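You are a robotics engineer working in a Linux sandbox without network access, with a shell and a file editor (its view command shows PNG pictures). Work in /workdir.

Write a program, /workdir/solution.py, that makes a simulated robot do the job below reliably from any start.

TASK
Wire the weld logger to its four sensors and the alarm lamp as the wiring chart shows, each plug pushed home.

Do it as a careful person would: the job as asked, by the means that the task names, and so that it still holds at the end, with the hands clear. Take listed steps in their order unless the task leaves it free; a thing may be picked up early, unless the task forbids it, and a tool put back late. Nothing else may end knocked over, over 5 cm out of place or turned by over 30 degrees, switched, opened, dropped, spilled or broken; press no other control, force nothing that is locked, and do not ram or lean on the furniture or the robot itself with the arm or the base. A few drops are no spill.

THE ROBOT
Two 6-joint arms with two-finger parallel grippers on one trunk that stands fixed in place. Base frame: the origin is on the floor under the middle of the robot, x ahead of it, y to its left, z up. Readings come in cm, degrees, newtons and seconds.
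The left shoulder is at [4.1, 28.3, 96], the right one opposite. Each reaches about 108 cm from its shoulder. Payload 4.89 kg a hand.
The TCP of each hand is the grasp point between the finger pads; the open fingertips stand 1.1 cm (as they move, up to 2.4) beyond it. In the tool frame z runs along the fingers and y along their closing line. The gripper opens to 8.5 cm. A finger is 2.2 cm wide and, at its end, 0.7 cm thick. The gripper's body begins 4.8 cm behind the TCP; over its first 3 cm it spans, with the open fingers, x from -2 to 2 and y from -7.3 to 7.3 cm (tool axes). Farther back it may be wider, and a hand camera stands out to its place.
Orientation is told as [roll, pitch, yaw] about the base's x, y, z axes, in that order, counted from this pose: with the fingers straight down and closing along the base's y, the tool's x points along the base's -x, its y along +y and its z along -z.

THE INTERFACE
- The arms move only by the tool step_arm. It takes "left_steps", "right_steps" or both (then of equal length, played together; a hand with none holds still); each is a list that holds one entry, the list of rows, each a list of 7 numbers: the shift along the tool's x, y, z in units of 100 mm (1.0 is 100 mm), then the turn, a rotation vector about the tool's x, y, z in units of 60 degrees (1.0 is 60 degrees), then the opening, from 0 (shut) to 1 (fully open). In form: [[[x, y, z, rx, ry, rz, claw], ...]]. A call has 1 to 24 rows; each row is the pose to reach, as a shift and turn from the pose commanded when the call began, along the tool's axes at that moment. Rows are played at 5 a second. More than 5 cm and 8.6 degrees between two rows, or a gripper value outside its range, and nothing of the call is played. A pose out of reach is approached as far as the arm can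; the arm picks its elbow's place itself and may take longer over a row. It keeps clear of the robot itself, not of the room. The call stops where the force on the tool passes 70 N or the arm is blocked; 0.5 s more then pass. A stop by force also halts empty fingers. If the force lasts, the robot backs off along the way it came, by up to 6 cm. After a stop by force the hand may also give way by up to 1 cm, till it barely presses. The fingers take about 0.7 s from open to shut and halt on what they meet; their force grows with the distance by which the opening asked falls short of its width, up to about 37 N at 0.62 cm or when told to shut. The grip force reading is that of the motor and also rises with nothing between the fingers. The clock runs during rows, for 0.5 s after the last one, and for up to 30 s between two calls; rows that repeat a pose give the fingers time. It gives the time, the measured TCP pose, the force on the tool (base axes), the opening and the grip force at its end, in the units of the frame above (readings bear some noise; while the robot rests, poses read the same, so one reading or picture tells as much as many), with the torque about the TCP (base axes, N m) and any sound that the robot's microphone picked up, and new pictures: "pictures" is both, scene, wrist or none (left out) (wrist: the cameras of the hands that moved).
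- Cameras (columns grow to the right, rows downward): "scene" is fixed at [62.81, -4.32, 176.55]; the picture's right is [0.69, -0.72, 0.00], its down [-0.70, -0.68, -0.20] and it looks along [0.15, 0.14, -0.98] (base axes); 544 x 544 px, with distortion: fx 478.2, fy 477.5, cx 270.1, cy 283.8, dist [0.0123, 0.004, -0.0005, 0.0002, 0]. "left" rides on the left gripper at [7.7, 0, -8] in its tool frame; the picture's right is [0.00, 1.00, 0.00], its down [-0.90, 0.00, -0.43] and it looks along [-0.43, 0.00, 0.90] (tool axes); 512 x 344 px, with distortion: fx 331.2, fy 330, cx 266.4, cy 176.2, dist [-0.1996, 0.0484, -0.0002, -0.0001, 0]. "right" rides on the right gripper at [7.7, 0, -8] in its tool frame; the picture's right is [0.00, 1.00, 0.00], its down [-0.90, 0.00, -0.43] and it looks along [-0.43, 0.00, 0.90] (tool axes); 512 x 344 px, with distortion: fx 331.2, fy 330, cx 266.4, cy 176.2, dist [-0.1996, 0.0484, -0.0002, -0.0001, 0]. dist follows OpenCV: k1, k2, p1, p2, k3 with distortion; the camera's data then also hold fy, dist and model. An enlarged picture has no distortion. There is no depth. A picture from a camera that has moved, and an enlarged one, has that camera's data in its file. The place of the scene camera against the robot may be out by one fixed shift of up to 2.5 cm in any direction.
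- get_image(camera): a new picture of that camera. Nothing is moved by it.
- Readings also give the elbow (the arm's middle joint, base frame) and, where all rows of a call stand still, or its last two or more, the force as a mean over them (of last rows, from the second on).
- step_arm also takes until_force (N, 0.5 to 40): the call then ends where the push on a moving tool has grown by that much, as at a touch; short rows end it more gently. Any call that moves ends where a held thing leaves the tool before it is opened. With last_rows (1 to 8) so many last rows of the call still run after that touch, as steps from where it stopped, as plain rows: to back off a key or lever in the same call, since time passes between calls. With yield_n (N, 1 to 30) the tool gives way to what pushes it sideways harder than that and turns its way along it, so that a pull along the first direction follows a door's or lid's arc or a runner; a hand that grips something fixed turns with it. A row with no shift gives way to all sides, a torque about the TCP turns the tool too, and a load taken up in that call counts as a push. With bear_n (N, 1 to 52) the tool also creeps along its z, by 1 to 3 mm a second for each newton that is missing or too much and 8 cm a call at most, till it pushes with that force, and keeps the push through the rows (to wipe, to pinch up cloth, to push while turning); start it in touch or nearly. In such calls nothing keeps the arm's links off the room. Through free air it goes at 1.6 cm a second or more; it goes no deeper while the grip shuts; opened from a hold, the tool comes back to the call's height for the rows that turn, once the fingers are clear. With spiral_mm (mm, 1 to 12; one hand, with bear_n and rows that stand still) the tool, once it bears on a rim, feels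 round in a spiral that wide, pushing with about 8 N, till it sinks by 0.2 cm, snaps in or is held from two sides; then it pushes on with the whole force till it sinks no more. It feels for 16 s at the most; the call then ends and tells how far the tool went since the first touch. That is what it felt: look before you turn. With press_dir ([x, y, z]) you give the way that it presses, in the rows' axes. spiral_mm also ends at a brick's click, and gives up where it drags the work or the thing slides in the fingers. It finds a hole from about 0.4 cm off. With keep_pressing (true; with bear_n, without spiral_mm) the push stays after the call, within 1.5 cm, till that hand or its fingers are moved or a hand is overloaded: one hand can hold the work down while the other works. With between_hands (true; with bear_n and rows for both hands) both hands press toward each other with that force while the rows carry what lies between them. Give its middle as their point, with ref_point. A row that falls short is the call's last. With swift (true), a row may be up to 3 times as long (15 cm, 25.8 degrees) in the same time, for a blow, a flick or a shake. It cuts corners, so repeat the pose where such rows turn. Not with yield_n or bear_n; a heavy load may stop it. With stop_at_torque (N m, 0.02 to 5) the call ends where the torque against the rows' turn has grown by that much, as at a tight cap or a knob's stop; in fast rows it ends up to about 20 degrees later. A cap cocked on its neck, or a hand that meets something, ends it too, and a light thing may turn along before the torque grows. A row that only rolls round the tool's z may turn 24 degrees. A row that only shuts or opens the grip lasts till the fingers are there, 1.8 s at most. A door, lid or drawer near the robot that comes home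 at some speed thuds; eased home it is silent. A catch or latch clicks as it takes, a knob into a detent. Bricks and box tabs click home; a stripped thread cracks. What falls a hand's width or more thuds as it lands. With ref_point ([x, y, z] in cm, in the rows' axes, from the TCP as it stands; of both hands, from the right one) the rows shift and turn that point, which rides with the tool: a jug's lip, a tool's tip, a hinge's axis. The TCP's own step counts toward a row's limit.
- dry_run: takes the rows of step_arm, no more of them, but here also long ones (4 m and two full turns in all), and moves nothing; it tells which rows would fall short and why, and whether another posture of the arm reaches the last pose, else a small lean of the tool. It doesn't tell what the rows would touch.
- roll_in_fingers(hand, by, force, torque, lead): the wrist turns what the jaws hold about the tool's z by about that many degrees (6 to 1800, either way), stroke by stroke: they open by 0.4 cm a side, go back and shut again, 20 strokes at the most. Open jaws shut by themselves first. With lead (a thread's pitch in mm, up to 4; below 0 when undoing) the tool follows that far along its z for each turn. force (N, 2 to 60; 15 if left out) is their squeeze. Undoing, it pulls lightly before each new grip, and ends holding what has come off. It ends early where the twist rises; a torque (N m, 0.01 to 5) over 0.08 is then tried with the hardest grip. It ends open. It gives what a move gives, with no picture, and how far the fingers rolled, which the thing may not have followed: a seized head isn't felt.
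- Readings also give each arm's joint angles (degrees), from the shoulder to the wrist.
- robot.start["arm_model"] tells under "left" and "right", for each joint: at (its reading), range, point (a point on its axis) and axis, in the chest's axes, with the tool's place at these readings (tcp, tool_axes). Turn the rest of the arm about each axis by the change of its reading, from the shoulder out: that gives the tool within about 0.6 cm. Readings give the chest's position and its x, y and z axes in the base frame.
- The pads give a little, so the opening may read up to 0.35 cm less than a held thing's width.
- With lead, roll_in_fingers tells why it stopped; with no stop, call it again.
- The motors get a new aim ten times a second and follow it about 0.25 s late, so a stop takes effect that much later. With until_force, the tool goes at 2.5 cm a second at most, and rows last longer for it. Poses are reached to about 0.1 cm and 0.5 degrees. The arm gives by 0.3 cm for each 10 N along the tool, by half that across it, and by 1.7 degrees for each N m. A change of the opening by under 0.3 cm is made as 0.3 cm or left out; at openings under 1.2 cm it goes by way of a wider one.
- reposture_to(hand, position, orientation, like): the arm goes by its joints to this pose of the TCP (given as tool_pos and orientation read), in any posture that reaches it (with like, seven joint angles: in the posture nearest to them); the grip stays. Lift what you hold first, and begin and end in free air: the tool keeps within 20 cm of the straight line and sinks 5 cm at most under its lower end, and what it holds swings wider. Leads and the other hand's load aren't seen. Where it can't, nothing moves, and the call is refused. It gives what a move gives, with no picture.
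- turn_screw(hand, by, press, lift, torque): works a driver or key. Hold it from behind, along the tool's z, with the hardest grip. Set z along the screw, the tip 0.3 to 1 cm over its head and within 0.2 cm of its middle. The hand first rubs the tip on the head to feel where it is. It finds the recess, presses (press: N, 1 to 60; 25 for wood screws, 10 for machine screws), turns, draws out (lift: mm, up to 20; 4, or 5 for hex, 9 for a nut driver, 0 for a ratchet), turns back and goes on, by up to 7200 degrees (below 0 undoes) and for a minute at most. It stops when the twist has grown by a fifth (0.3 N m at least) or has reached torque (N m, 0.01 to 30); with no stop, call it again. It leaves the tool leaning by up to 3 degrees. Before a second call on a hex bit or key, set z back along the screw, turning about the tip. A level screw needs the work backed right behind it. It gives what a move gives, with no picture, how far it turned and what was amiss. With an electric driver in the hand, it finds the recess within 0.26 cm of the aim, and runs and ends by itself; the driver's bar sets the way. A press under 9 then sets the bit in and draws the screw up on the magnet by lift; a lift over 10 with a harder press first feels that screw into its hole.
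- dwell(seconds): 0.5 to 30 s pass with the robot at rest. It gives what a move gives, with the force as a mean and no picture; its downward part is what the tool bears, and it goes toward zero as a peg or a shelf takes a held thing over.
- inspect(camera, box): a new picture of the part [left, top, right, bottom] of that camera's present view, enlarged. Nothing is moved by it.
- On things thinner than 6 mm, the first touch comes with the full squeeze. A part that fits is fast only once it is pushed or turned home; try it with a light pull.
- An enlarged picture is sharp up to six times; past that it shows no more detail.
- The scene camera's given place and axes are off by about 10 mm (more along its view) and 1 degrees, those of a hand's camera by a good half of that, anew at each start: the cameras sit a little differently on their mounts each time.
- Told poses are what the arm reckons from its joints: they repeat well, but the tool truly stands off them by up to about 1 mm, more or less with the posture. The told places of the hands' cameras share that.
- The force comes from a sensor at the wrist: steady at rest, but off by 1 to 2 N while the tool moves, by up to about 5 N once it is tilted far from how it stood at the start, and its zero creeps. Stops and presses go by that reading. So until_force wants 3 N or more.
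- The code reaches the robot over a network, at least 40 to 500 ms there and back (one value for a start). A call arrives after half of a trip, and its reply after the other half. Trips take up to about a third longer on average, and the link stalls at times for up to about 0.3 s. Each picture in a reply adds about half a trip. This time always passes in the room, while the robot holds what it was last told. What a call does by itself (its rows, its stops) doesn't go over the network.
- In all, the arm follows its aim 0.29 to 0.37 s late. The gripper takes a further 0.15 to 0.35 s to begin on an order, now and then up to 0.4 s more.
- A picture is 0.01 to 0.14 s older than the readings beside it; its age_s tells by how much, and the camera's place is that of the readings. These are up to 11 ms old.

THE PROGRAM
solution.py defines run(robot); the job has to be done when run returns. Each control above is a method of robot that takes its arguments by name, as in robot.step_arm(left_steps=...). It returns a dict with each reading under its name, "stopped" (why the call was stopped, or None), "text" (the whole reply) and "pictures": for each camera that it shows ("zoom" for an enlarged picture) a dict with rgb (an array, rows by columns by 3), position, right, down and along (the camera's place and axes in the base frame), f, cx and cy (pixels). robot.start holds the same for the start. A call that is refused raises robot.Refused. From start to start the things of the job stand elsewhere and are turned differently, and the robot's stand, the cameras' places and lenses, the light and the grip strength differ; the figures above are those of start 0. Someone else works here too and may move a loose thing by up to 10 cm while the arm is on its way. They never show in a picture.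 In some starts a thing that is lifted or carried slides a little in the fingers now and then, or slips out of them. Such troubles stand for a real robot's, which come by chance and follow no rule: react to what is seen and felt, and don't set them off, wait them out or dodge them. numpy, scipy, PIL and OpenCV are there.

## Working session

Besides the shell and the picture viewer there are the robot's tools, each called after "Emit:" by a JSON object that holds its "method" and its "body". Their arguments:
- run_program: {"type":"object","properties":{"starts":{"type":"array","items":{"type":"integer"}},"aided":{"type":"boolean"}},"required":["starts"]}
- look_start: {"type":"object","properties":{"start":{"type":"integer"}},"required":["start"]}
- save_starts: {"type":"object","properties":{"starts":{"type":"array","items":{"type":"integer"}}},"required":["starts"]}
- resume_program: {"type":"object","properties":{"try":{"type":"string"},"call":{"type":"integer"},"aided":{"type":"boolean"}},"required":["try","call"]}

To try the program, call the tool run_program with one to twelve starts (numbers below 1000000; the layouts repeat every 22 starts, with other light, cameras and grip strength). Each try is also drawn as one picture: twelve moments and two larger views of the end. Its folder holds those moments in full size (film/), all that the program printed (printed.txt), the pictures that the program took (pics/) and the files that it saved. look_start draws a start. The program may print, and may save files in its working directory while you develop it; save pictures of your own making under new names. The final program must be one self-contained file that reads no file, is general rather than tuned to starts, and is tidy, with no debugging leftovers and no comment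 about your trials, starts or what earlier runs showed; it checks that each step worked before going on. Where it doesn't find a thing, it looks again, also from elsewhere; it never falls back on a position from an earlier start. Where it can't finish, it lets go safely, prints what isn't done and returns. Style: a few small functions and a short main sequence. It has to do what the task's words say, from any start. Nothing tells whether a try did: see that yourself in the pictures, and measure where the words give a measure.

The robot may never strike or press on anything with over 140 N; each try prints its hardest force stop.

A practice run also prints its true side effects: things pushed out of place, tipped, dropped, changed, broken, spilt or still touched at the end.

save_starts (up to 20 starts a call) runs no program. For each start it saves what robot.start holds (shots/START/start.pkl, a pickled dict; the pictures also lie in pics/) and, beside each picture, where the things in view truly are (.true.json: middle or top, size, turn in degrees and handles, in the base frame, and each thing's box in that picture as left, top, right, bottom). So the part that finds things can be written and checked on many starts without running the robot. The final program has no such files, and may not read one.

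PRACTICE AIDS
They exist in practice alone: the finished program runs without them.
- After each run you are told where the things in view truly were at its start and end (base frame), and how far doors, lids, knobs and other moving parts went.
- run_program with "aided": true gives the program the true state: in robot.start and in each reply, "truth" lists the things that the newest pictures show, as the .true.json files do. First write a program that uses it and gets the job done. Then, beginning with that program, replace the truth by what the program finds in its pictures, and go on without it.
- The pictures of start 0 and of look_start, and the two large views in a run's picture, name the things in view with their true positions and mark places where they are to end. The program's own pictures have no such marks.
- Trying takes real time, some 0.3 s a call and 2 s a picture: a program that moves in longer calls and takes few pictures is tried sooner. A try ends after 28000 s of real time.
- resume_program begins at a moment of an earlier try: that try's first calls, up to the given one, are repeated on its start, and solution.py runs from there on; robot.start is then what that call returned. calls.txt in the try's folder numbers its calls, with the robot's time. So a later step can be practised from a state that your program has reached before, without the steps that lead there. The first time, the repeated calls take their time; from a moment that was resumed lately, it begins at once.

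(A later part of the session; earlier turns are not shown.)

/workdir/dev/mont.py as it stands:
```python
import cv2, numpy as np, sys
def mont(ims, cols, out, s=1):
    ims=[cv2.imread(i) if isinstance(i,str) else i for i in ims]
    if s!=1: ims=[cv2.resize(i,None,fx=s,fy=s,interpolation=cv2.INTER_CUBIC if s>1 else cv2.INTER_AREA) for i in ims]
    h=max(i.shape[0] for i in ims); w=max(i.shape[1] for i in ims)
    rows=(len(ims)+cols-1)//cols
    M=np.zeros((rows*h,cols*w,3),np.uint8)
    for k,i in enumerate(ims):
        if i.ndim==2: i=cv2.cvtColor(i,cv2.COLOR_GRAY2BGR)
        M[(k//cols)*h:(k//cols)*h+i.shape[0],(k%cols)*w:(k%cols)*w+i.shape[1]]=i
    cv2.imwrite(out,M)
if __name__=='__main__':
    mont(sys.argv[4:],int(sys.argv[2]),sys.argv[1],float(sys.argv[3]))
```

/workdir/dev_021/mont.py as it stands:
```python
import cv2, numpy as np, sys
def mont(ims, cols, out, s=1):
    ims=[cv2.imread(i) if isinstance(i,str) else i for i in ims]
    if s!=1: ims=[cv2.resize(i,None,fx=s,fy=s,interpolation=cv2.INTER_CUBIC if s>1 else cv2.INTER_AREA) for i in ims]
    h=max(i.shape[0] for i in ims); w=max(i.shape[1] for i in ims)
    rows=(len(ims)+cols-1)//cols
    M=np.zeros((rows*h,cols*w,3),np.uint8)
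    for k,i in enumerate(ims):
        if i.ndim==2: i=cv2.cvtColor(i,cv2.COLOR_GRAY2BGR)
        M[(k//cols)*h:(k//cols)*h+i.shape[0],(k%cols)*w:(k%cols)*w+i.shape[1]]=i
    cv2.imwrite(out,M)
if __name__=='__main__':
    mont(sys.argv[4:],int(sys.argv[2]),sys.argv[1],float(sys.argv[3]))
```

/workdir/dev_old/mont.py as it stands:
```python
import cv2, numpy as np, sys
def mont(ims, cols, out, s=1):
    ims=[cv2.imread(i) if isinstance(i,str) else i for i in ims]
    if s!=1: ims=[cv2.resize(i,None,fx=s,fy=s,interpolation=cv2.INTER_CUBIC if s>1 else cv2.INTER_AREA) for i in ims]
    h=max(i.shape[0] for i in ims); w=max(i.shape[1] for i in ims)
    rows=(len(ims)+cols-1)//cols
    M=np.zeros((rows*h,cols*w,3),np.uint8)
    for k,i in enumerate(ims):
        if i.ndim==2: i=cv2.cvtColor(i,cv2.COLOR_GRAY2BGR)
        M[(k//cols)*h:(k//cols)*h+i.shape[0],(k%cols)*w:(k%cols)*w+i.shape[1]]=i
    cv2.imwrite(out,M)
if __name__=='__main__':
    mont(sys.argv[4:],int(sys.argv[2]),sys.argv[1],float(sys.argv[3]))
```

Emit:
{"method": "run_program", "body": {"starts": [123,124,125,126,127,128,129,130,131,132,133,136]}}

```text
start 123: the program ran to its end; ended at 845 s after 319 calls; force stops 0; side effects: none; picture: runs/028_start123/film.png
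truly, at the start (base frame, cm): red lead middle [63.3, 18.9, 74.4]; red plug middle [70.1, 4.2, 74.7], turned -163.0 degrees; red plug middle [73.5, 6.3, 74.7], turned -155.0 degrees; blue lead middle [65.0, 30.1, 74.3]; blue plug middle [64.5, 13.5, 74.7], turned 25.0 degrees; blue plug middle [68.5, 13.9, 74.7], turned 156.0 degrees; green lead middle [83.3, 33.2, 74.3]; green plug middle [78.5, 18.3, 74.7], turned -17.0 degrees; green plug middle [82.0, 16.4, 74.7], turned -18.0 degrees; yellow lead middle [73.6, -7.8, 74.3]; yellow plug middle [78.8, 7.2, 74.7], turned -7.0 degrees; yellow plug middle [82.7, 6.3, 74.7], turned 9.0 degrees; white lead middle [78.6, -23.6, 74.3]; white plug middle [76.7, -7.1, 74.7], turned 151.0 degrees; white plug middle [80.7, -7.1, 74.7], turned 20.0 degrees
truly, at the end (base frame, cm): red lead middle [70.2, 20.8, 75.3]; red plug middle [84.2, 4.5, 77.5], turned 123.0 degrees; red plug middle [84.2, 37.0, 77.6], turned -95.0 degrees; blue lead middle [72.3, 12.2, 75.5]; blue plug middle [84.2, 27.5, 77.6], turned 104.0 degrees; blue plug middle [84.2, -3.5, 77.6], turned -103.0 degrees; green lead middle [72.7, 21.0, 75.4]; green plug middle [84.2, 18.0, 77.6], turned -90.0 degrees; green plug middle [84.2, 8.5, 77.6], turned 94.0 degrees; yellow lead middle [68.6, -9.3, 75.4]; yellow plug middle [84.2, -7.5, 77.6], turned 51.0 degrees; yellow plug middle [84.2, -17.0, 77.6], turned 57.0 degrees; white lead middle [69.4, -13.4, 75.3]; white plug middle [84.2, 0.5, 77.6], turned 76.0 degrees; white plug middle [84.2, -26.5, 77.6], turned 87.0 degrees
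home 10 calls 319

start 124: the program ran to its end; ended at 668 s after 254 calls; force stops 0; side effects: none; picture: runs/028_start124/film.png
truly, at the start (base frame, cm): red lead middle [63.4, 20.2, 74.3]; red plug middle [61.2, 3.9, 74.7], turned 133.0 degrees; red plug middle [67.6, 3.9, 74.7], turned -168.0 degrees; blue lead middle [65.3, 10.3, 74.4]; blue plug middle [65.8, -6.3, 74.7], turned -170.0 degrees; blue plug middle [69.8, -5.6, 74.7], turned -175.0 degrees; green lead middle [79.1, 26.9, 74.3]; green plug middle [77.4, 10.4, 74.7], turned 40.0 degrees; green plug middle [81.4, 10.5, 74.7], turned 16.0 degrees; yellow lead middle [61.6, -31.0, 74.3]; yellow plug middle [65.2, -14.8, 74.7], turned -18.0 degrees; yellow plug middle [68.9, -16.1, 74.7], turned -18.0 degrees; white lead middle [79.5, -42.7, 74.3]; white plug middle [79.6, -26.1, 74.7], turned 28.0 degrees; white plug middle [83.6, -26.6, 74.7], turned 9.0 degrees
truly, at the end (base frame, cm): red lead middle [72.2, 10.4, 75.4]; red plug middle [84.2, 27.0, 77.6], turned -97.0 degrees; red plug middle [84.2, -5.5, 77.6], turned 96.0 degrees; blue lead middle [73.2, 1.8, 75.7]; blue plug middle [84.2, 17.5, 77.6], turned -91.0 degrees; blue plug middle [84.2, -13.5, 77.6], turned -95.0 degrees; green lead middle [68.0, 3.5, 75.3]; green plug middle [84.2, -1.5, 77.6], turned 113.0 degrees; green plug middle [84.2, 8.0, 77.5], turned 95.0 degrees; yellow lead middle [70.0, -18.7, 75.2]; yellow plug middle [84.2, -17.5, 77.5], turned -79.0 degrees; yellow plug middle [84.2, -27.0, 77.6], turned -79.0 degrees; white lead middle [71.0, -23.1, 75.5]; white plug middle [84.2, -36.5, 77.6], turned 57.0 degrees; white plug middle [84.2, -9.5, 77.6], turned 67.0 degrees
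home 10 calls 254

start 125: the program ran to its end; ended at 670 s after 262 calls; force stops 0; side effects: none; picture: runs/028_start125/film.png
truly, at the start (base frame, cm): red lead middle [78.6, 5.4, 74.4]; red plug middle [74.4, -10.4, 74.7], turned 32.0 degrees; red plug middle [78.3, -10.7, 74.7], turned 152.0 degrees; blue lead middle [67.1, 13.1, 74.3]; blue plug middle [67.2, -3.5, 74.7], turned 20.0 degrees; blue plug middle [71.2, -3.0, 74.7], turned 44.0 degrees; green lead middle [81.4, 12.5, 74.4]; green plug middle [79.9, -2.6, 74.7], turned 35.0 degrees; green plug middle [83.6, -4.0, 74.7], turned -9.0 degrees; yellow lead middle [70.2, -32.5, 74.3]; yellow plug middle [63.3, -17.4, 74.7], turned 28.0 degrees; yellow plug middle [67.1, -16.2, 74.7], turned 82.0 degrees; white lead middle [78.8, -37.7, 74.3]; white plug middle [74.1, -21.7, 74.7], turned 44.0 degrees; white plug middle [78.0, -21.1, 74.7], turned 25.0 degrees
truly, at the end (base frame, cm): red lead middle [70.2, 6.7, 75.4]; red plug middle [84.2, -10.5, 77.6], turned -93.0 degrees; red plug middle [84.2, 22.0, 77.6], turned 94.0 degrees; blue lead middle [72.2, -3.1, 75.8]; blue plug middle [84.2, 12.5, 77.6], turned -91.0 degrees; blue plug middle [84.2, -18.5, 77.6], turned -93.0 degrees; green lead middle [71.4, 5.0, 75.3]; green plug middle [84.2, 3.0, 77.6], turned -98.0 degrees; green plug middle [84.2, -6.5, 77.6], turned 92.0 degrees; yellow lead middle [70.2, -31.8, 75.4]; yellow plug middle [84.2, -32.0, 77.6], turned -88.0 degrees; yellow plug middle [84.2, -22.5, 77.6], turned 79.0 degrees; white lead middle [76.1, -32.2, 75.5]; white plug middle [84.2, -14.5, 77.6], turned -90.0 degrees; white plug middle [84.2, -41.5, 77.6], turned -84.0 degrees
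home 10 calls 262

start 126: the program ran to its end; ended at 745 s after 301 calls; force stops 0; side effects: none; picture: runs/028_start126/film.png
truly, at the start (base frame, cm): red lead middle [67.5, 12.2, 74.4]; red plug middle [72.1, -4.4, 74.7], turned 26.0 degrees; red plug middle [75.3, -1.7, 74.7], turned 19.0 degrees; blue lead middle [63.6, 18.8, 74.3]; blue plug middle [66.5, 2.6, 74.7], turned 134.0 degrees; blue plug middle [70.3, 3.5, 74.7], turned -162.0 degrees; green lead middle [81.9, 20.3, 74.3]; green plug middle [78.4, 4.7, 74.7], turned -7.0 degrees; green plug middle [82.2, 3.5, 74.7], turned -10.0 degrees; yellow lead middle [55.3, -26.4, 69.4]; yellow plug middle [61.9, -12.9, 74.8], turned -33.0 degrees; yellow plug middle [64.7, -16.0, 74.8], turned -40.0 degrees; white lead middle [81.2, -27.2, 74.3]; white plug middle [76.8, -11.1, 74.7], turned 43.0 degrees; white plug middle [80.8, -10.6, 74.7], turned 24.0 degrees
truly, at the end (base frame, cm): red lead middle [72.8, 11.0, 75.6]; red plug middle [84.2, 27.0, 77.6], turned -87.0 degrees; red plug middle [84.2, -5.5, 77.5], turned -105.0 degrees; blue lead middle [71.6, 2.1, 75.4]; blue plug middle [84.2, 17.5, 77.6], turned -93.0 degrees; blue plug middle [84.2, -13.5, 77.6], turned -106.0 degrees; green lead middle [73.7, 9.9, 75.4]; green plug middle [84.2, -1.5, 77.6], turned -97.0 degrees; green plug middle [84.2, 8.0, 77.6], turned -85.0 degrees; yellow lead middle [70.1, -25.6, 75.5]; yellow plug middle [84.2, -27.0, 77.6], turned -90.0 degrees; yellow plug middle [84.2, -17.5, 77.6], turned -86.0 degrees; white lead middle [69.9, -23.7, 76.4]; white plug middle [84.2, -36.5, 77.6], turned -81.0 degrees; white plug middle [84.2, -9.5, 77.6], turned -90.0 degrees
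home 10 calls 301

start 127: the program ran to its end; ended at 672 s after 219 calls; force stops 0; side effects: none; picture: runs/028_start127/film.png
truly, at the start (base frame, cm): red lead middle [65.1, 39.2, 74.4]; red plug middle [61.3, 22.9, 74.8], turned 172.0 degrees; red plug middle [65.3, 22.7, 74.7], turned 175.0 degrees; blue lead middle [66.1, 27.8, 74.3]; blue plug middle [62.7, 11.4, 74.7], turned 36.0 degrees; blue plug middle [66.7, 11.3, 74.7], turned 107.0 degrees; green lead middle [73.9, 31.4, 74.3]; green plug middle [75.8, 14.9, 74.7], turned 156.0 degrees; green plug middle [79.6, 15.8, 74.7], turned 142.0 degrees; yellow lead middle [68.0, -25.5, 74.3]; yellow plug middle [65.4, -9.1, 74.7], turned 14.0 degrees; yellow plug middle [69.4, -9.0, 74.7], turned 66.0 degrees; white lead middle [72.5, -10.0, 74.3]; white plug middle [72.5, 6.8, 74.7], turned -2.0 degrees; white plug middle [76.2, 5.2, 74.7], turned -16.0 degrees
truly, at the end (base frame, cm): red lead middle [72.3, 25.8, 75.7]; red plug middle [84.2, 42.0, 77.6], turned -91.0 degrees; red plug middle [84.2, 9.5, 77.6], turned 90.0 degrees; blue lead middle [71.9, 17.0, 75.8]; blue plug middle [84.2, 32.5, 77.6], turned 102.0 degrees; blue plug middle [84.2, 1.5, 77.6], turned -96.0 degrees; green lead middle [68.1, 18.6, 75.1]; green plug middle [84.2, 13.5, 77.6], turned -118.0 degrees; green plug middle [84.2, 23.0, 77.6], turned 107.0 degrees; yellow lead middle [68.6, -8.2, 75.4]; yellow plug middle [84.2, -12.0, 77.6], turned -87.0 degrees; yellow plug middle [84.2, -2.5, 77.6], turned -78.0 degrees; white lead middle [69.4, -9.4, 75.6]; white plug middle [84.2, 5.5, 77.6], turned 80.0 degrees; white plug middle [84.2, -21.5, 77.6], turned -38.0 degrees
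home 10 calls 219

start 128: the program ran to its end; ended at 536 s after 206 calls; force stops 0; side effects: none; picture: runs/028_start128/film.png
truly, at the start (base frame, cm): red lead middle [67.7, 14.9, 74.3]; red plug middle [68.6, -1.9, 74.7], turned 162.0 degrees; red plug middle [72.4, -0.6, 74.7], turned -167.0 degrees; blue lead middle [71.1, 23.1, 74.3]; blue plug middle [69.4, 6.6, 74.7], turned 16.0 degrees; blue plug middle [73.3, 6.7, 74.7], turned 43.0 degrees; green lead middle [80.5, 22.4, 74.3]; green plug middle [77.5, 6.1, 74.7], turned 36.0 degrees; green plug middle [81.4, 5.8, 74.7], turned 12.0 degrees; yellow lead middle [63.0, -29.9, 74.3]; yellow plug middle [62.9, -13.3, 74.7], turned 3.0 degrees; yellow plug middle [66.9, -13.8, 74.7], turned 58.0 degrees; white lead middle [80.7, -36.2, 74.3]; white plug middle [80.8, -19.6, 74.7], turned 28.0 degrees; white plug middle [84.7, -20.1, 74.7], turned 9.0 degrees
truly, at the end (base frame, cm): red lead middle [70.2, 16.3, 75.5]; red plug middle [84.2, -0.5, 77.6], turned -90.0 degrees; red plug middle [84.2, 32.0, 77.6], turned -111.0 degrees; blue lead middle [69.9, 6.9, 75.8]; blue plug middle [84.2, -8.5, 77.6], turned -102.0 degrees; blue plug middle [84.2, 22.5, 77.6], turned -140.0 degrees; green lead middle [68.0, 9.0, 75.2]; green plug middle [84.2, 3.5, 77.6], turned -91.0 degrees; green plug middle [84.2, 13.0, 77.6], turned 92.0 degrees; yellow lead middle [68.5, -18.0, 75.4]; yellow plug middle [84.2, -22.0, 77.6], turned -88.0 degrees; yellow plug middle [84.2, -12.5, 77.6], turned -37.0 degrees; white lead middle [71.3, -17.8, 75.8]; white plug middle [84.2, -31.5, 77.6], turned 89.0 degrees; white plug middle [84.2, -4.5, 77.6], turned -74.0 degrees
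home 10 calls 206

start 129: the program ran to its end; ended at 869 s after 353 calls; force stops 0; side effects: none; picture: runs/028_start129/film.png
truly, at the start (base frame, cm): red lead middle [80.8, 17.0, 74.3]; red plug middle [74.8, 1.5, 74.7], turned 96.0 degrees; red plug middle [78.7, 0.5, 74.7], turned 96.0 degrees; blue lead middle [68.8, 16.9, 74.3]; blue plug middle [66.6, 0.4, 74.7], turned 13.0 degrees; blue plug middle [70.6, 0.4, 74.7], turned 37.0 degrees; green lead middle [80.6, 32.6, 74.4]; green plug middle [79.9, 16.6, 74.7], turned 38.0 degrees; green plug middle [83.9, 16.0, 74.7], turned 8.0 degrees; yellow lead middle [58.2, -32.3, 73.0]; yellow plug middle [64.2, -17.1, 74.7], turned -33.0 degrees; yellow plug middle [67.7, -19.2, 74.7], turned -32.0 degrees; white lead middle [81.8, -36.7, 74.3]; white plug middle [79.5, -21.0, 74.7], turned 43.0 degrees; white plug middle [83.3, -19.9, 74.7], turned 24.0 degrees
truly, at the end (base frame, cm): red lead middle [78.8, 18.8, 75.5]; red plug middle [84.2, 32.0, 77.6], turned 94.0 degrees; red plug middle [84.2, -0.5, 77.6], turned 91.0 degrees; blue lead middle [73.7, 11.4, 75.7]; blue plug middle [84.2, 22.5, 77.6], turned -104.0 degrees; blue plug middle [84.2, -8.5, 77.6], turned 101.0 degrees; green lead middle [68.0, 7.8, 75.3]; green plug middle [84.2, 3.5, 77.5], turned -105.0 degrees; green plug middle [84.2, 13.0, 77.6], turned 89.0 degrees; yellow lead middle [68.0, -17.5, 75.3]; yellow plug middle [84.2, -12.5, 77.6], turned -90.0 degrees; yellow plug middle [84.2, -22.0, 77.6], turned -81.0 degrees; white lead middle [71.9, -18.0, 76.2]; white plug middle [84.2, -4.5, 77.5], turned -78.0 degrees; white plug middle [84.2, -31.5, 77.6], turned -89.0 degrees
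home 10 calls 353

start 130: the program ran to its end; ended at 703 s after 272 calls; force stops 0; side effects: none; picture: runs/028_start130/film.png
truly, at the start (base frame, cm): red lead middle [60.9, 16.0, 74.2]; red plug middle [65.1, -0.1, 74.7], turned -160.0 degrees; red plug middle [68.8, 1.4, 74.7], turned -160.0 degrees; blue lead middle [69.4, 26.3, 74.3]; blue plug middle [68.0, 9.8, 74.7], turned 26.0 degrees; blue plug middle [72.0, 9.9, 74.7], turned 39.0 degrees; green lead middle [82.9, 26.4, 74.3]; green plug middle [80.8, 11.6, 74.7], turned -13.0 degrees; green plug middle [81.7, 9.9, 74.7], turned 110.0 degrees; yellow lead middle [68.3, -29.5, 74.3]; yellow plug middle [66.2, -13.1, 74.7], turned 10.0 degrees; yellow plug middle [70.2, -13.0, 74.7], turned 65.0 degrees; white lead middle [77.9, -24.4, 74.3]; white plug middle [76.8, -7.8, 74.7], turned 32.0 degrees; white plug middle [80.8, -8.0, 74.7], turned 13.0 degrees
truly, at the end (base frame, cm): red lead middle [72.0, 15.5, 75.6]; red plug middle [84.2, 32.0, 77.6], turned -92.0 degrees; red plug middle [84.2, -0.5, 77.6], turned 89.0 degrees; blue lead middle [69.8, 7.7, 75.6]; blue plug middle [84.2, -8.5, 77.6], turned -100.0 degrees; blue plug middle [84.2, 22.5, 77.6], turned 117.0 degrees; green lead middle [71.4, 14.2, 75.2]; green plug middle [84.2, 13.0, 77.6], turned 92.0 degrees; green plug middle [84.2, 3.5, 77.6], turned 92.0 degrees; yellow lead middle [68.3, -19.6, 75.3]; yellow plug middle [84.2, -12.5, 77.6], turned -87.0 degrees; yellow plug middle [84.2, -22.0, 77.6], turned 85.0 degrees; white lead middle [69.3, -17.9, 75.5]; white plug middle [84.2, -4.5, 77.6], turned -10.0 degrees; white plug middle [84.2, -31.5, 77.6], turned 86.0 degrees
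home 10 calls 272

start 131: the program ran to its end; ended at 682 s after 249 calls; force stops 0; side effects: none; picture: runs/028_start131/film.png
truly, at the start (base frame, cm): red lead middle [60.4, 14.5, 74.0]; red plug middle [66.4, -1.0, 74.7], turned -152.0 degrees; red plug middle [69.9, 0.9, 74.7], turned -152.0 degrees; blue lead middle [75.3, 30.0, 74.3]; blue plug middle [69.1, 14.6, 74.7], turned -2.0 degrees; blue plug middle [73.0, 13.5, 74.7], turned 22.0 degrees; green lead middle [81.6, 15.6, 74.3]; green plug middle [77.3, 0.2, 74.7], turned 8.0 degrees; green plug middle [81.1, -1.0, 74.7], turned -13.0 degrees; yellow lead middle [67.5, -33.6, 74.3]; yellow plug middle [63.7, -17.5, 74.7], turned 16.0 degrees; yellow plug middle [67.7, -17.0, 74.7], turned 71.0 degrees; white lead middle [80.8, -36.2, 74.3]; white plug middle [79.9, -20.3, 74.7], turned 34.0 degrees; white plug middle [83.8, -19.6, 74.7], turned 17.0 degrees
truly, at the end (base frame, cm): red lead middle [71.7, 15.0, 76.0]; red plug middle [84.2, 32.0, 77.6], turned -90.0 degrees; red plug middle [84.2, -0.5, 77.6], turned 90.0 degrees; blue lead middle [71.5, 10.4, 75.9]; blue plug middle [84.2, -8.5, 77.6], turned -91.0 degrees; blue plug middle [84.2, 22.5, 77.6], turned -94.0 degrees; green lead middle [69.4, 13.1, 75.8]; green plug middle [84.2, 3.5, 77.6], turned 96.0 degrees; green plug middle [84.2, 13.0, 77.6], turned 93.0 degrees; yellow lead middle [68.7, -17.2, 75.2]; yellow plug middle [84.2, -22.0, 77.6], turned -76.0 degrees; yellow plug middle [84.2, -12.5, 77.6], turned 73.0 degrees; white lead middle [72.1, -18.1, 75.9]; white plug middle [84.2, -4.5, 77.6], turned -83.0 degrees; white plug middle [84.2, -31.5, 77.6], turned 52.0 degrees
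home 10 calls 249

start 132: the program ran to its end; ended at 1639 s after 714 calls; force stops 0; side effects: none; picture: runs/028_start132/film.png
truly, at the start (base frame, cm): red lead middle [69.3, 17.2, 74.3]; red plug middle [68.7, 0.6, 74.7], turned 17.0 degrees; red plug middle [72.6, 1.0, 74.7], turned 18.0 degrees; blue lead middle [73.8, 30.1, 74.4]; blue plug middle [69.0, 14.4, 74.7], turned 164.0 degrees; blue plug middle [73.6, 13.3, 74.8], turned -151.0 degrees; green lead middle [76.8, 19.2, 74.4]; green plug middle [78.6, 2.7, 74.7], turned -172.0 degrees; green plug middle [82.4, 3.6, 74.7], turned -169.0 degrees; yellow lead middle [66.8, -25.2, 74.3]; yellow plug middle [66.3, -8.6, 74.7], turned 5.0 degrees; yellow plug middle [70.3, -8.9, 74.7], turned 59.0 degrees; white lead middle [81.6, -33.9, 74.3]; white plug middle [78.9, -17.5, 74.7], turned 37.0 degrees; white plug middle [82.9, -17.4, 74.7], turned 18.0 degrees
truly, at the end (base frame, cm): red lead middle [70.9, 15.5, 76.3]; red plug middle [84.2, 32.0, 77.6], turned 161.0 degrees; red plug middle [84.2, -0.5, 77.6], turned 89.0 degrees; blue lead middle [67.3, 9.5, 74.9]; blue plug middle [76.6, -10.9, 74.8], turned -126.0 degrees; blue plug middle [84.2, 22.5, 77.6], turned -99.0 degrees; green lead middle [70.0, 10.9, 75.5]; green plug middle [84.2, 13.0, 77.6], turned 101.0 degrees; green plug middle [78.3, -3.4, 75.4], turned 18.0 degrees; yellow lead middle [70.7, -11.9, 75.5]; yellow plug middle [84.2, -22.0, 77.6], turned 84.0 degrees; yellow plug middle [84.2, -12.5, 77.6], turned -62.0 degrees; white lead middle [71.1, -18.1, 75.4]; white plug middle [84.2, -31.5, 77.6], turned 75.0 degrees; white plug middle [84.2, -4.5, 77.6], turned 63.0 degrees
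Not done: no plug is seen to be home in A
Not done: no plug is seen to be home in D
home 8 calls 714

start 133: the program ran to its end; ended at 799 s after 299 calls; force stops 0; side effects: none; picture: runs/028_start133/film.png
truly, at the start (base frame, cm): red lead middle [72.9, 20.2, 74.3]; red plug middle [68.5, 4.1, 74.7], turned 95.0 degrees; red plug middle [72.5, 3.6, 74.7], turned 117.0 degrees; blue lead middle [73.6, 33.7, 74.4]; blue plug middle [68.4, 17.9, 74.7], turned 125.0 degrees; blue plug middle [72.3, 17.1, 74.7], turned 164.0 degrees; green lead middle [82.9, 28.3, 74.3]; green plug middle [78.8, 13.2, 74.7], turned -12.0 degrees; green plug middle [82.4, 11.5, 74.7], turned -14.0 degrees; yellow lead middle [64.9, -23.1, 74.3]; yellow plug middle [65.7, -6.5, 74.7], turned 0.0 degrees; yellow plug middle [69.7, -7.2, 74.7], turned 55.0 degrees; white lead middle [74.7, -29.2, 74.3]; white plug middle [78.8, -13.2, 74.7], turned 14.0 degrees; white plug middle [82.5, -14.6, 74.7], turned -6.0 degrees
truly, at the end (base frame, cm): red lead middle [70.9, 20.5, 75.7]; red plug middle [84.2, 4.5, 77.6], turned 85.0 degrees; red plug middle [84.2, 37.0, 77.6], turned -94.0 degrees; blue lead middle [71.9, 12.1, 75.7]; blue plug middle [84.2, 27.5, 77.6], turned -93.0 degrees; blue plug middle [84.2, -3.5, 77.6], turned -89.0 degrees; green lead middle [72.5, 20.4, 75.4]; green plug middle [84.2, 18.0, 77.6], turned -92.0 degrees; green plug middle [84.2, 8.5, 77.6], turned -76.0 degrees; yellow lead middle [68.5, -11.6, 75.4]; yellow plug middle [84.2, -17.0, 77.6], turned 23.0 degrees; yellow plug middle [84.2, -7.5, 77.6], turned 68.0 degrees; white lead middle [71.0, -13.4, 75.4]; white plug middle [84.2, -26.5, 77.6], turned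 -62.0 degrees; white plug middle [84.2, 0.5, 77.6], turned 87.0 degrees
home 10 calls 299

start 136: the program ran to its end; ended at 765 s after 293 calls; force stops 0; side effects: none; picture: runs/028_start136/film.png
truly, at the start (base frame, cm): red lead middle [69.1, 19.7, 74.3]; red plug middle [66.8, 3.3, 74.7], turned 80.0 degrees; red plug middle [70.8, 3.2, 74.7], turned 162.0 degrees; blue lead middle [83.6, 8.2, 74.4]; blue plug middle [77.4, -6.3, 74.7], turned -1.0 degrees; blue plug middle [81.2, -8.9, 74.7], turned -16.0 degrees; green lead middle [86.0, 18.6, 74.4]; green plug middle [83.4, 2.0, 74.7], turned 175.0 degrees; green plug middle [89.7, 2.4, 74.7], turned 169.0 degrees; yellow lead middle [78.1, -44.2, 74.5]; yellow plug middle [69.3, -30.2, 74.7], turned -144.0 degrees; yellow plug middle [74.3, -28.4, 74.7], turned -162.0 degrees; white lead middle [85.4, -36.7, 74.3]; white plug middle [79.2, -21.5, 74.7], turned -163.0 degrees; white plug middle [83.3, -20.1, 74.7], turned 30.0 degrees
truly, at the end (base frame, cm): red lead middle [77.0, 5.7, 76.0]; red plug middle [89.2, 22.0, 77.6], turned 101.0 degrees; red plug middle [89.2, -10.4, 77.6], turned -96.0 degrees; blue lead middle [82.2, 0.6, 76.0]; blue plug middle [89.2, -18.4, 77.6], turned -91.0 degrees; blue plug middle [89.2, 12.6, 77.5], turned 117.0 degrees; green lead middle [75.2, 3.4, 75.3]; green plug middle [89.2, 3.0, 77.5], turned -120.0 degrees; green plug middle [89.2, -6.4, 77.6], turned -92.0 degrees; yellow lead middle [77.1, -33.1, 75.7]; yellow plug middle [89.2, -22.5, 77.6], turned 90.0 degrees; yellow plug middle [89.2, -32.0, 77.6], turned -93.0 degrees; white lead middle [75.1, -27.6, 75.2]; white plug middle [89.2, -14.5, 77.6], turned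 -88.0 degrees; white plug middle [89.2, -41.4, 77.5], turned 45.0 degrees
home 10 calls 293
```

```bash
cd /workdir; python3 dev/sum.py 028_start132 -f | cut -c1-150 | paste - - | sed 's/\t/  |  /' | cut -c1-230
```

```text
===== 028_start132  |  
[26] g82,4 g78,3 r73,1 r69,1 b69,14 b74,13 w83,-17 w79,-18 y70,-9 y66,-8  |  28 end r w83,-17 c3.2 to [-8.22 -0.21
[39] g82,4 g78,3 r69,1 r73,1 b69,14 b74,13 w74,-18 w79,-17 y66,-8 y70,-9  |  41 end l g82,4 c3.2 to [-6.56 -7.91
[53] g76,-3 g78,2 r69,1 r73,1 b69,14 b73,13 w74,-18 w79,-17 y66,-8 y70,-9  |  55 side r w79,-17 >ALAR c0.0 snap
[68] g76,-3 g79,2 r69,1 r73,1 b69,14 b73,13 w71,-20 y66,-8 y70,-9  |  71 side l g79,2 >GAS  c0.1 snap
[84] g74,2 r72,1 r69,1 b69,14 b71,15 w71,-20 y70,-9 y66,-8  |  86 side r y66,-9 >WIRE c0.0 snap
[99] g74,2 r69,1 r72,1 b69,14 b71,15 w71,-20 y73,-9  |  101 side r y73,-9 >E c0.0 snap
[114] g74,2 r72,1 r69,1 b69,15 b71,15 w72,-20  |  117 side l r69,1 s-0.1 >CURR c0.3 snap
[130] g74,2 r72,2 b71,15 b69,15 w72,-20  |  132 side r w72,-20 s-1.8 >C c0.6 fit(1.1,-0.4,r5,.56) [140 plug_in F] fit(-1.2,1.0,r-1,.67) [143 plug_in F] fit(1.2,-1.0,r7,.56) [146 plug_in F] fit(-
[155] g74,2?.28 r72,1 b69,15 b71,15  |  157 end l b71,15 c3.3 to [-4.32 -5.1
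[171] g74,2 r71,2 b67,10 b68,14  |  173 side l b67,10 >VOLT c0.1 fit(0.0,-0.1,r-6,.68) snap
[186] g74,3 r71,2 b68,12  |  189 side r b68,13 >D c2.7 snap
[202] g74,3 r70,-9  |  205 side l r70,-9 s-0.1 >B c1.9 fit(0.3,0.0,r-7,.73) [214 plug_in F] [217 plug_in F] snap
[226] g74,2  |  229 side l g74,2 s-1.2 >A c2.6 [237 plug_in F] fit(0.9,-0.2,r16,.57) [240 plug_in LOST] fit(0.6,-0.8,r-29,.40) NOTIN to [-3.54 -7.9
[246] g81,-1  |  248 lead5 l g81,-1 c6.2 sc0.44 to [-11.37 -7.91 [253 carry F]
[259] g81,-1  |  262 side l g81,-1 s-1.8 >A c4.1 sc0.42 NOTSEEN
[266] g81,-1  |  269 side l g80,-1 s-1.8 >A c11.9 sc0.36 [274 carry F] [275 carry F]
[282] g80,-1  |  284 lead3 l g80,-1 c10.2 sc0.48 to [-9.9 -4.41 [289 carry F]
[295] g79,-1  |  297 lead4 l g79,-1 c10.5 sc0.45 to [-10.29 -5.11 [302 carry pop] [302 carry F]
[312]   |  314 lead3 l g77,-3 c6.7 sc0.00 to [-1.93 9.6 [319 carry F]
[328]   |  330 lead2 l g77,-4 c9.4 sc0.00 [334 take thud] to [-7.18 -2.31 [335 carry F]
[345]   |  347 lead2 l g76,-4 c10.4 sc0.00 to [-2.28 10.3 [352 carry F]
[362]   |  364 lead3 l g77,-4 c12.1 sc0.00 to [-0.65 10.3 [369 carry F]
[378]   |  380 lead3 l g77,-3 c12.1 sc0.00 to [-1. 9.6 [385 carry F]
[394] g76,-1  |  396 lead2 l g76,-1 c5.9 sc0.33 to [-0.49 7.5 [401 carry pop]
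[407] g76,6  |  409 side l g76,6 s-0.1 >A c1.2 snap
434 SEATS 0.22/-0.02/.62 0.22/0.01/.63 0.22/0.00/.55 0.23/0.01/.64 0.09/-0.01/.29 0.18/0.06/.72 0.08/-0.00/.35 0.18/0.05/.61 0.17/0.15/.53 0.18/0.05/.  |  [445] r84,8 b79,-4
447 lead9 l r84,8 c7.9 sc0.48 to [-15.31 -5.81 [452 carry F]  |  [458] r85,7 b78,-3
460 lead10 l r85,7 c9.7 sc0.43 to [-15.31 -6.51 [465 carry F]  |  [471] r84,7 b78,-3
474 end l b78,-4 c3.4 sc0.54 MISS[6.4, 3.51, 6.4, 6.4]  |  [484] r84,8 b77,-4
486 side r b76,-6 ln7. s-1.5 >D c2.2 fit(-0.3,2.4,r20,.65) NOTIN to [-3.99 2.6  |  [500] r84,8 b82,-3
502 lead24 l r84,8 c11.2 sc0.44 to [-4.26 23.6 [507 carry LOST]  |  [513] r84,8 b83,-1
515 lead21 l b83,-1 c6.2 sc0.34 to [-4.51 23.6  |  [526] r84,8 b82,13
529 side r b82,13 s-1.8 >D c2.9 sc0.52 NOTSEEN  |  [533] r84,8 b82,13?.29
536 side r b82,13 s-1.2 >D c4.2 sc0.29 NOTSEEN  |  [540] r84,8 b82,13
543 side r b82,13 >D c6.2 sc0.47 NOTSEEN  |  [547] r84,8 b82,13
549 lead7 l r84,8 c8.9 sc0.48 to [-12.83 -4.41 [554 carry F]  |  [560] r84,7 b82,13
562 lead7 l r84,7 c6.8 sc0.37 to [-12.94 -5.81 [567 carry F]  |  [573] r84,6 b82,13
575 lead6 l r84,6 c9.0 sc0.40 to [-12.76 -4.41 [580 carry F]  |  [586] r84,4 b82,13
588 lead6 l r84,4 c4.2 sc0.36 to [-12.29 -1.61 [593 carry F]  |  [599] r84,6 b82,12
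601 lead7 l r84,6 c8.9 sc0.38 to [-12.62 -5.81 [606 carry F]  |  [612] r83,6 b83,13
614 lead6 l r83,6 c8.9 sc0.39 to [-11.66 -5.81 [619 carry pop] [623 survey thud, thud]  |  [626] r72,2 b83,11
628 lead14 l b83,11 c6.7 to [-7.64 13.09 [633 carry F]  |  [639] r71,3 b83,14
641 side l b83,14 s-1.2 >D c2.1 sc0.37 NOTSEEN  |  [644] r71,3 b83,14
646 side l b83,14 s-1.8 >D c6.4 sc0.38 NOTSEEN  |  [652] r71,3 b83,14?.22
654 side l r71,3 >B c0.0 snap  |  [668] b83,14
670 lead4 l b83,14 c5.9 sc0.36 to [-13.56 -13.51  |  692 SEATS 0.21/-0.04/.60 0.23/-0.02/.62 0.05/0.19/.50 0.21/-0.24/.35 0.22/0.01/.68 0.19/-0.02/.72 0.21/0.04/.61 0.20/0.04/.58 0.17/0.05/.63 OUT:  GAS 
713 SEATS 0.19/-0.02/.61 0.17/0.01/.63 0.16/0.01/.58 0.20/0.00/.66 0.17/-0.03/.74 0.19/0.03/.61 0.21/0.06/.56 0.18/0.07/.64 OUT:   |  
```

```bash
cd /workdir; cat dev/show.py | head -20; python3 dev/show.py 028_start132 170 172 173 185 189 201 205 225 229 235 238 241 | cat; grep -n "^ *\[2[34][0-9]\]" runs/028_start132/log.txt | cut -c1-200
```

```text
import sys,pickle,cv2; sys.path.insert(0,'/workdir/dev')
from mont import mont
d=pickle.load(open(f'/workdir/runs/{sys.argv[1]}/rec.pkl','rb')); ims=[]
def add(e):
    for c,p in (e['r'].get('pictures') or {}).items():
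        im=p['rgb'][...,::-1].copy()
        if im.shape[0]>346: im=cv2.resize(im,None,fx=346/im.shape[0],fy=346/im.shape[0],interpolation=cv2.INTER_AREA)
        cv2.putText(im,f"{e['n']} {e['fn']} {c}",(4,14),0,.5,(0,255,255),1); ims.append(im)
pics=[e for e in d['rec'] if e['r'].get('pictures')]
for a in sys.argv[2:]:
    if '-' in a:
        lo,hi=map(int,a.split('-'))
        for e in pics:
            if lo<=e['n']<=hi: add(e)
    elif a.isdigit(): add([e for e in pics if e['n']<=int(a)][-1])
    else:
        for e in pics:
            if a in (e['fn'],e['call']): add(e)
mont(ims[:12],3 if len(ims)!=4 else 2,'/workdir/v/a.png')
110:   [232] take step_arm stop=row 9 (left hand): the force on the tool changed by as much as w [] p=[73.7, 3.33, 77.12] f=[0.2, 0.1, 1.2] w=2.26
114:   [237] plug_in step_arm stop=row 12 (left hand): the force on the tool changed by as much as  [] p=[82.11, 3.58, 79.79] f=[-0.4, 0.3, 0.0] w=1.44
116:   [240] plug_in step_arm stop=row 19 (left hand): the held thing left the tool; the commanded  [] p=[83.81, 3.6, 81.29] f=[0.1, 0.0, 0.1] w=0.0
```

View /workdir/v/a.png

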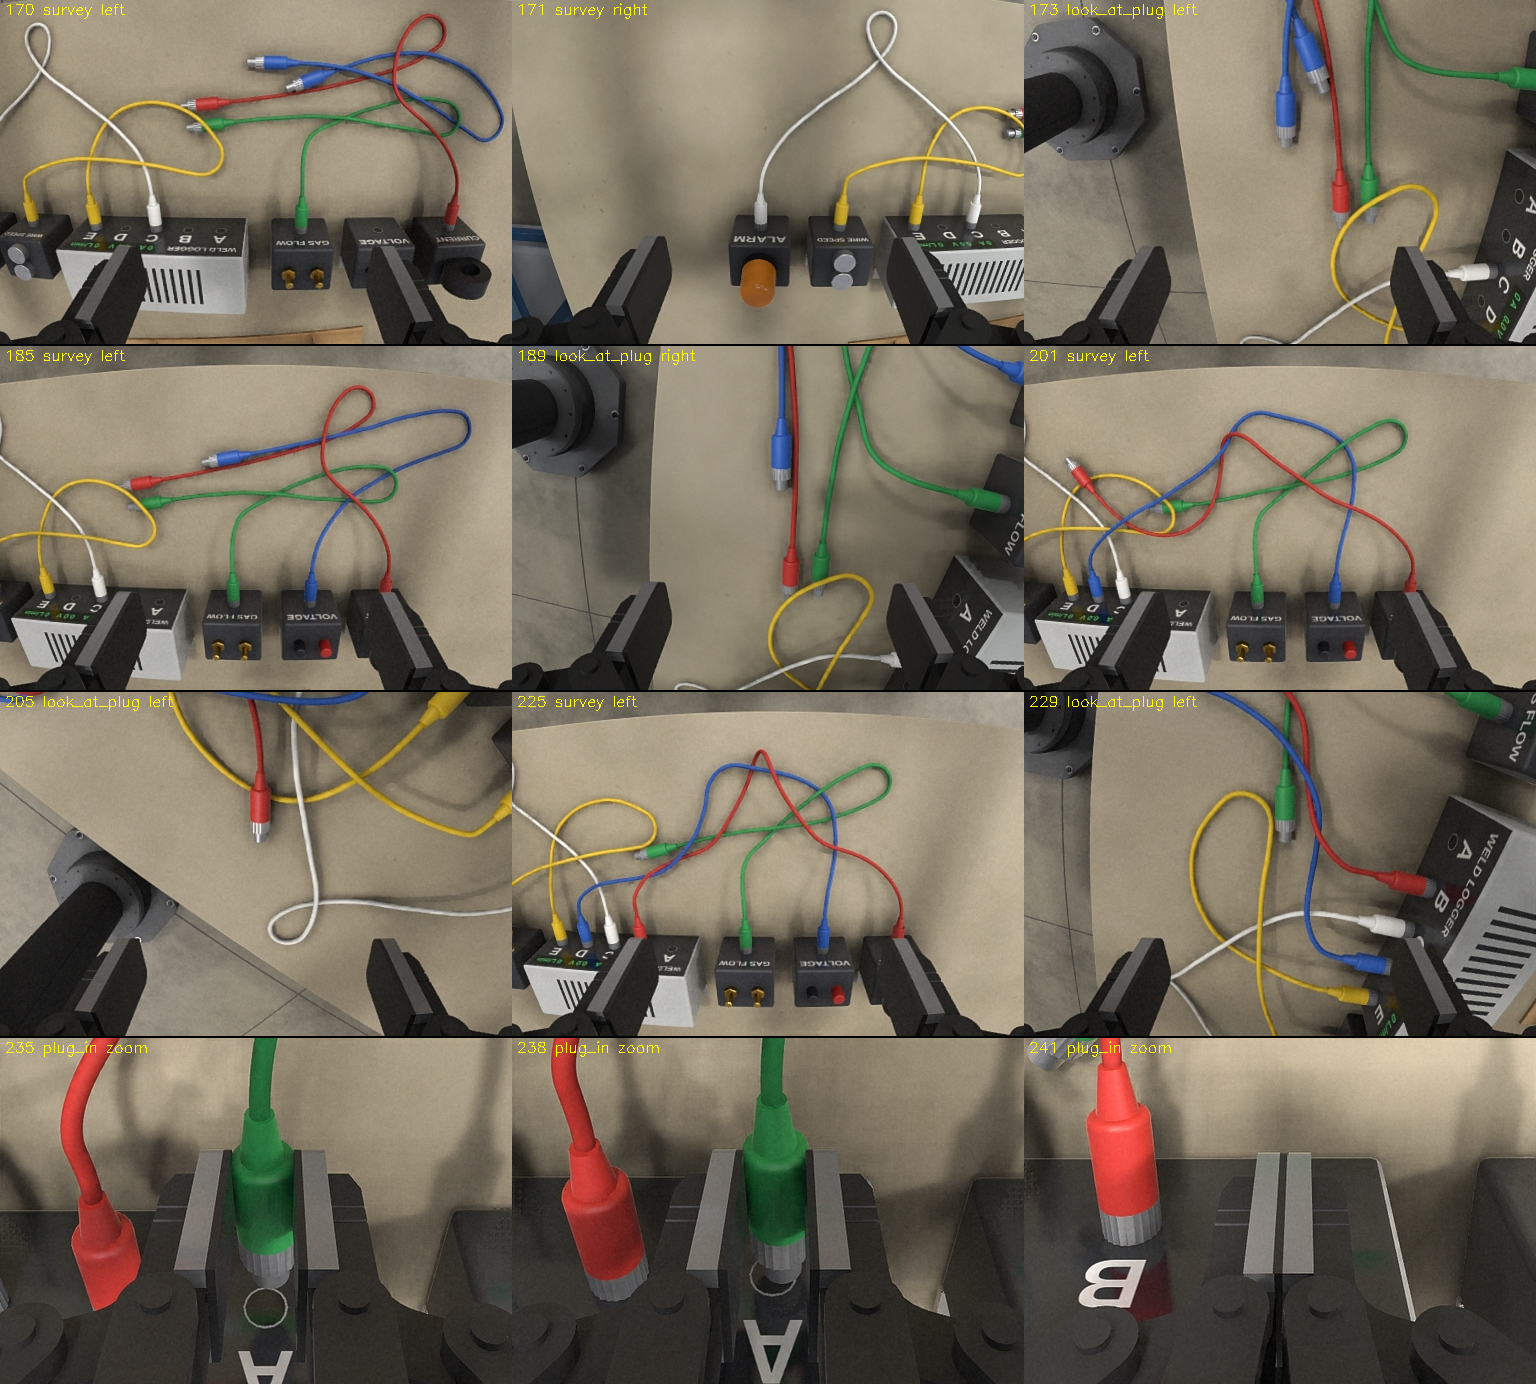

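```bash
cd /workdir; python3 dev/show.py 028_start132 245 248 258 269 284 297 311 314 347 396 406 444; grep -E "^ *\[(25[0-9]|27[0-9]|28[0-9]|30[0-9]|31[0-9]|40[0-9]|45[0-9]|46[0-9])\]" runs/028_start132/log.txt | sed 's/step_arm stop=//; s/the force on the tool changed by as much as w\?//' | cut -c1-200
```

```text
   [253] carry row 3 (left hand):  [] p=[74.68, 2.33, 80.42] f=[2.5, 0.4, -1.5] w=0.63
   [274] carry row 2 (left hand):  [] p=[78.59, -0.22, 79.81] f=[2.9, 2.5, -1.4] w=0.33
   [275] carry row 2 (left hand):  [] p=[78.56, -0.18, 80.0] f=[3.5, 2.3, -1.7] w=0.33
   [276] lay_down row 9 (left hand):  [] p=[78.54, -0.23, 78.15] f=[0.9, 1.2, 0.8] w=0.3
   [287] take row 10 (left hand):  [] p=[75.84, 2.24, 76.39] f=[0.1, 0.4, 1.0] w=2.04
   [289] carry row 3 (left hand):  [] p=[75.3, 1.97, 80.44] f=[3.1, 0.3, -1.8] w=0.59
   [300] take row 9 (left hand):  [] p=[74.82, 2.82, 76.39] f=[0.1, -0.3, 0.9] w=2.0
   [302] carry row 5 (left hand):  ['heard: pop'] p=[70.08, 0.44, 80.48] f=[1.7, -1.2, 0.0] w=0.59
   [303] lay_down row 15 (left hand):  [] p=[70.09, 0.44, 76.72] f=[-0.2, 0.2, 2.0] w=0.59
   [317] take row 10 (left hand):  [] p=[72.05, 0.2, 76.38] f=[0.7, -0.4, 1.2] w=2.04
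   [319] carry row 3 (left hand):  [] p=[71.93, 0.95, 80.45] f=[1.5, -1.3, -0.6] w=0.59
   [401] carry  ['heard: pop'] p=[72.96, 9.31, 77.85] f=[0.5, -0.8, 0.1] w=0.63
   [450] take row 9 (left hand):  [] p=[76.99, 4.4, 76.8] f=[-0.2, -0.1, 1.7] w=2.04
   [452] carry row 2 (left hand):  [] p=[77.12, 4.42, 79.08] f=[1.8, 0.6, -1.8] w=0.33
   [465] carry row 3 (left hand):  [] p=[75.65, 5.16, 80.43] f=[2.7, -1.2, -2.3] w=0.55
```

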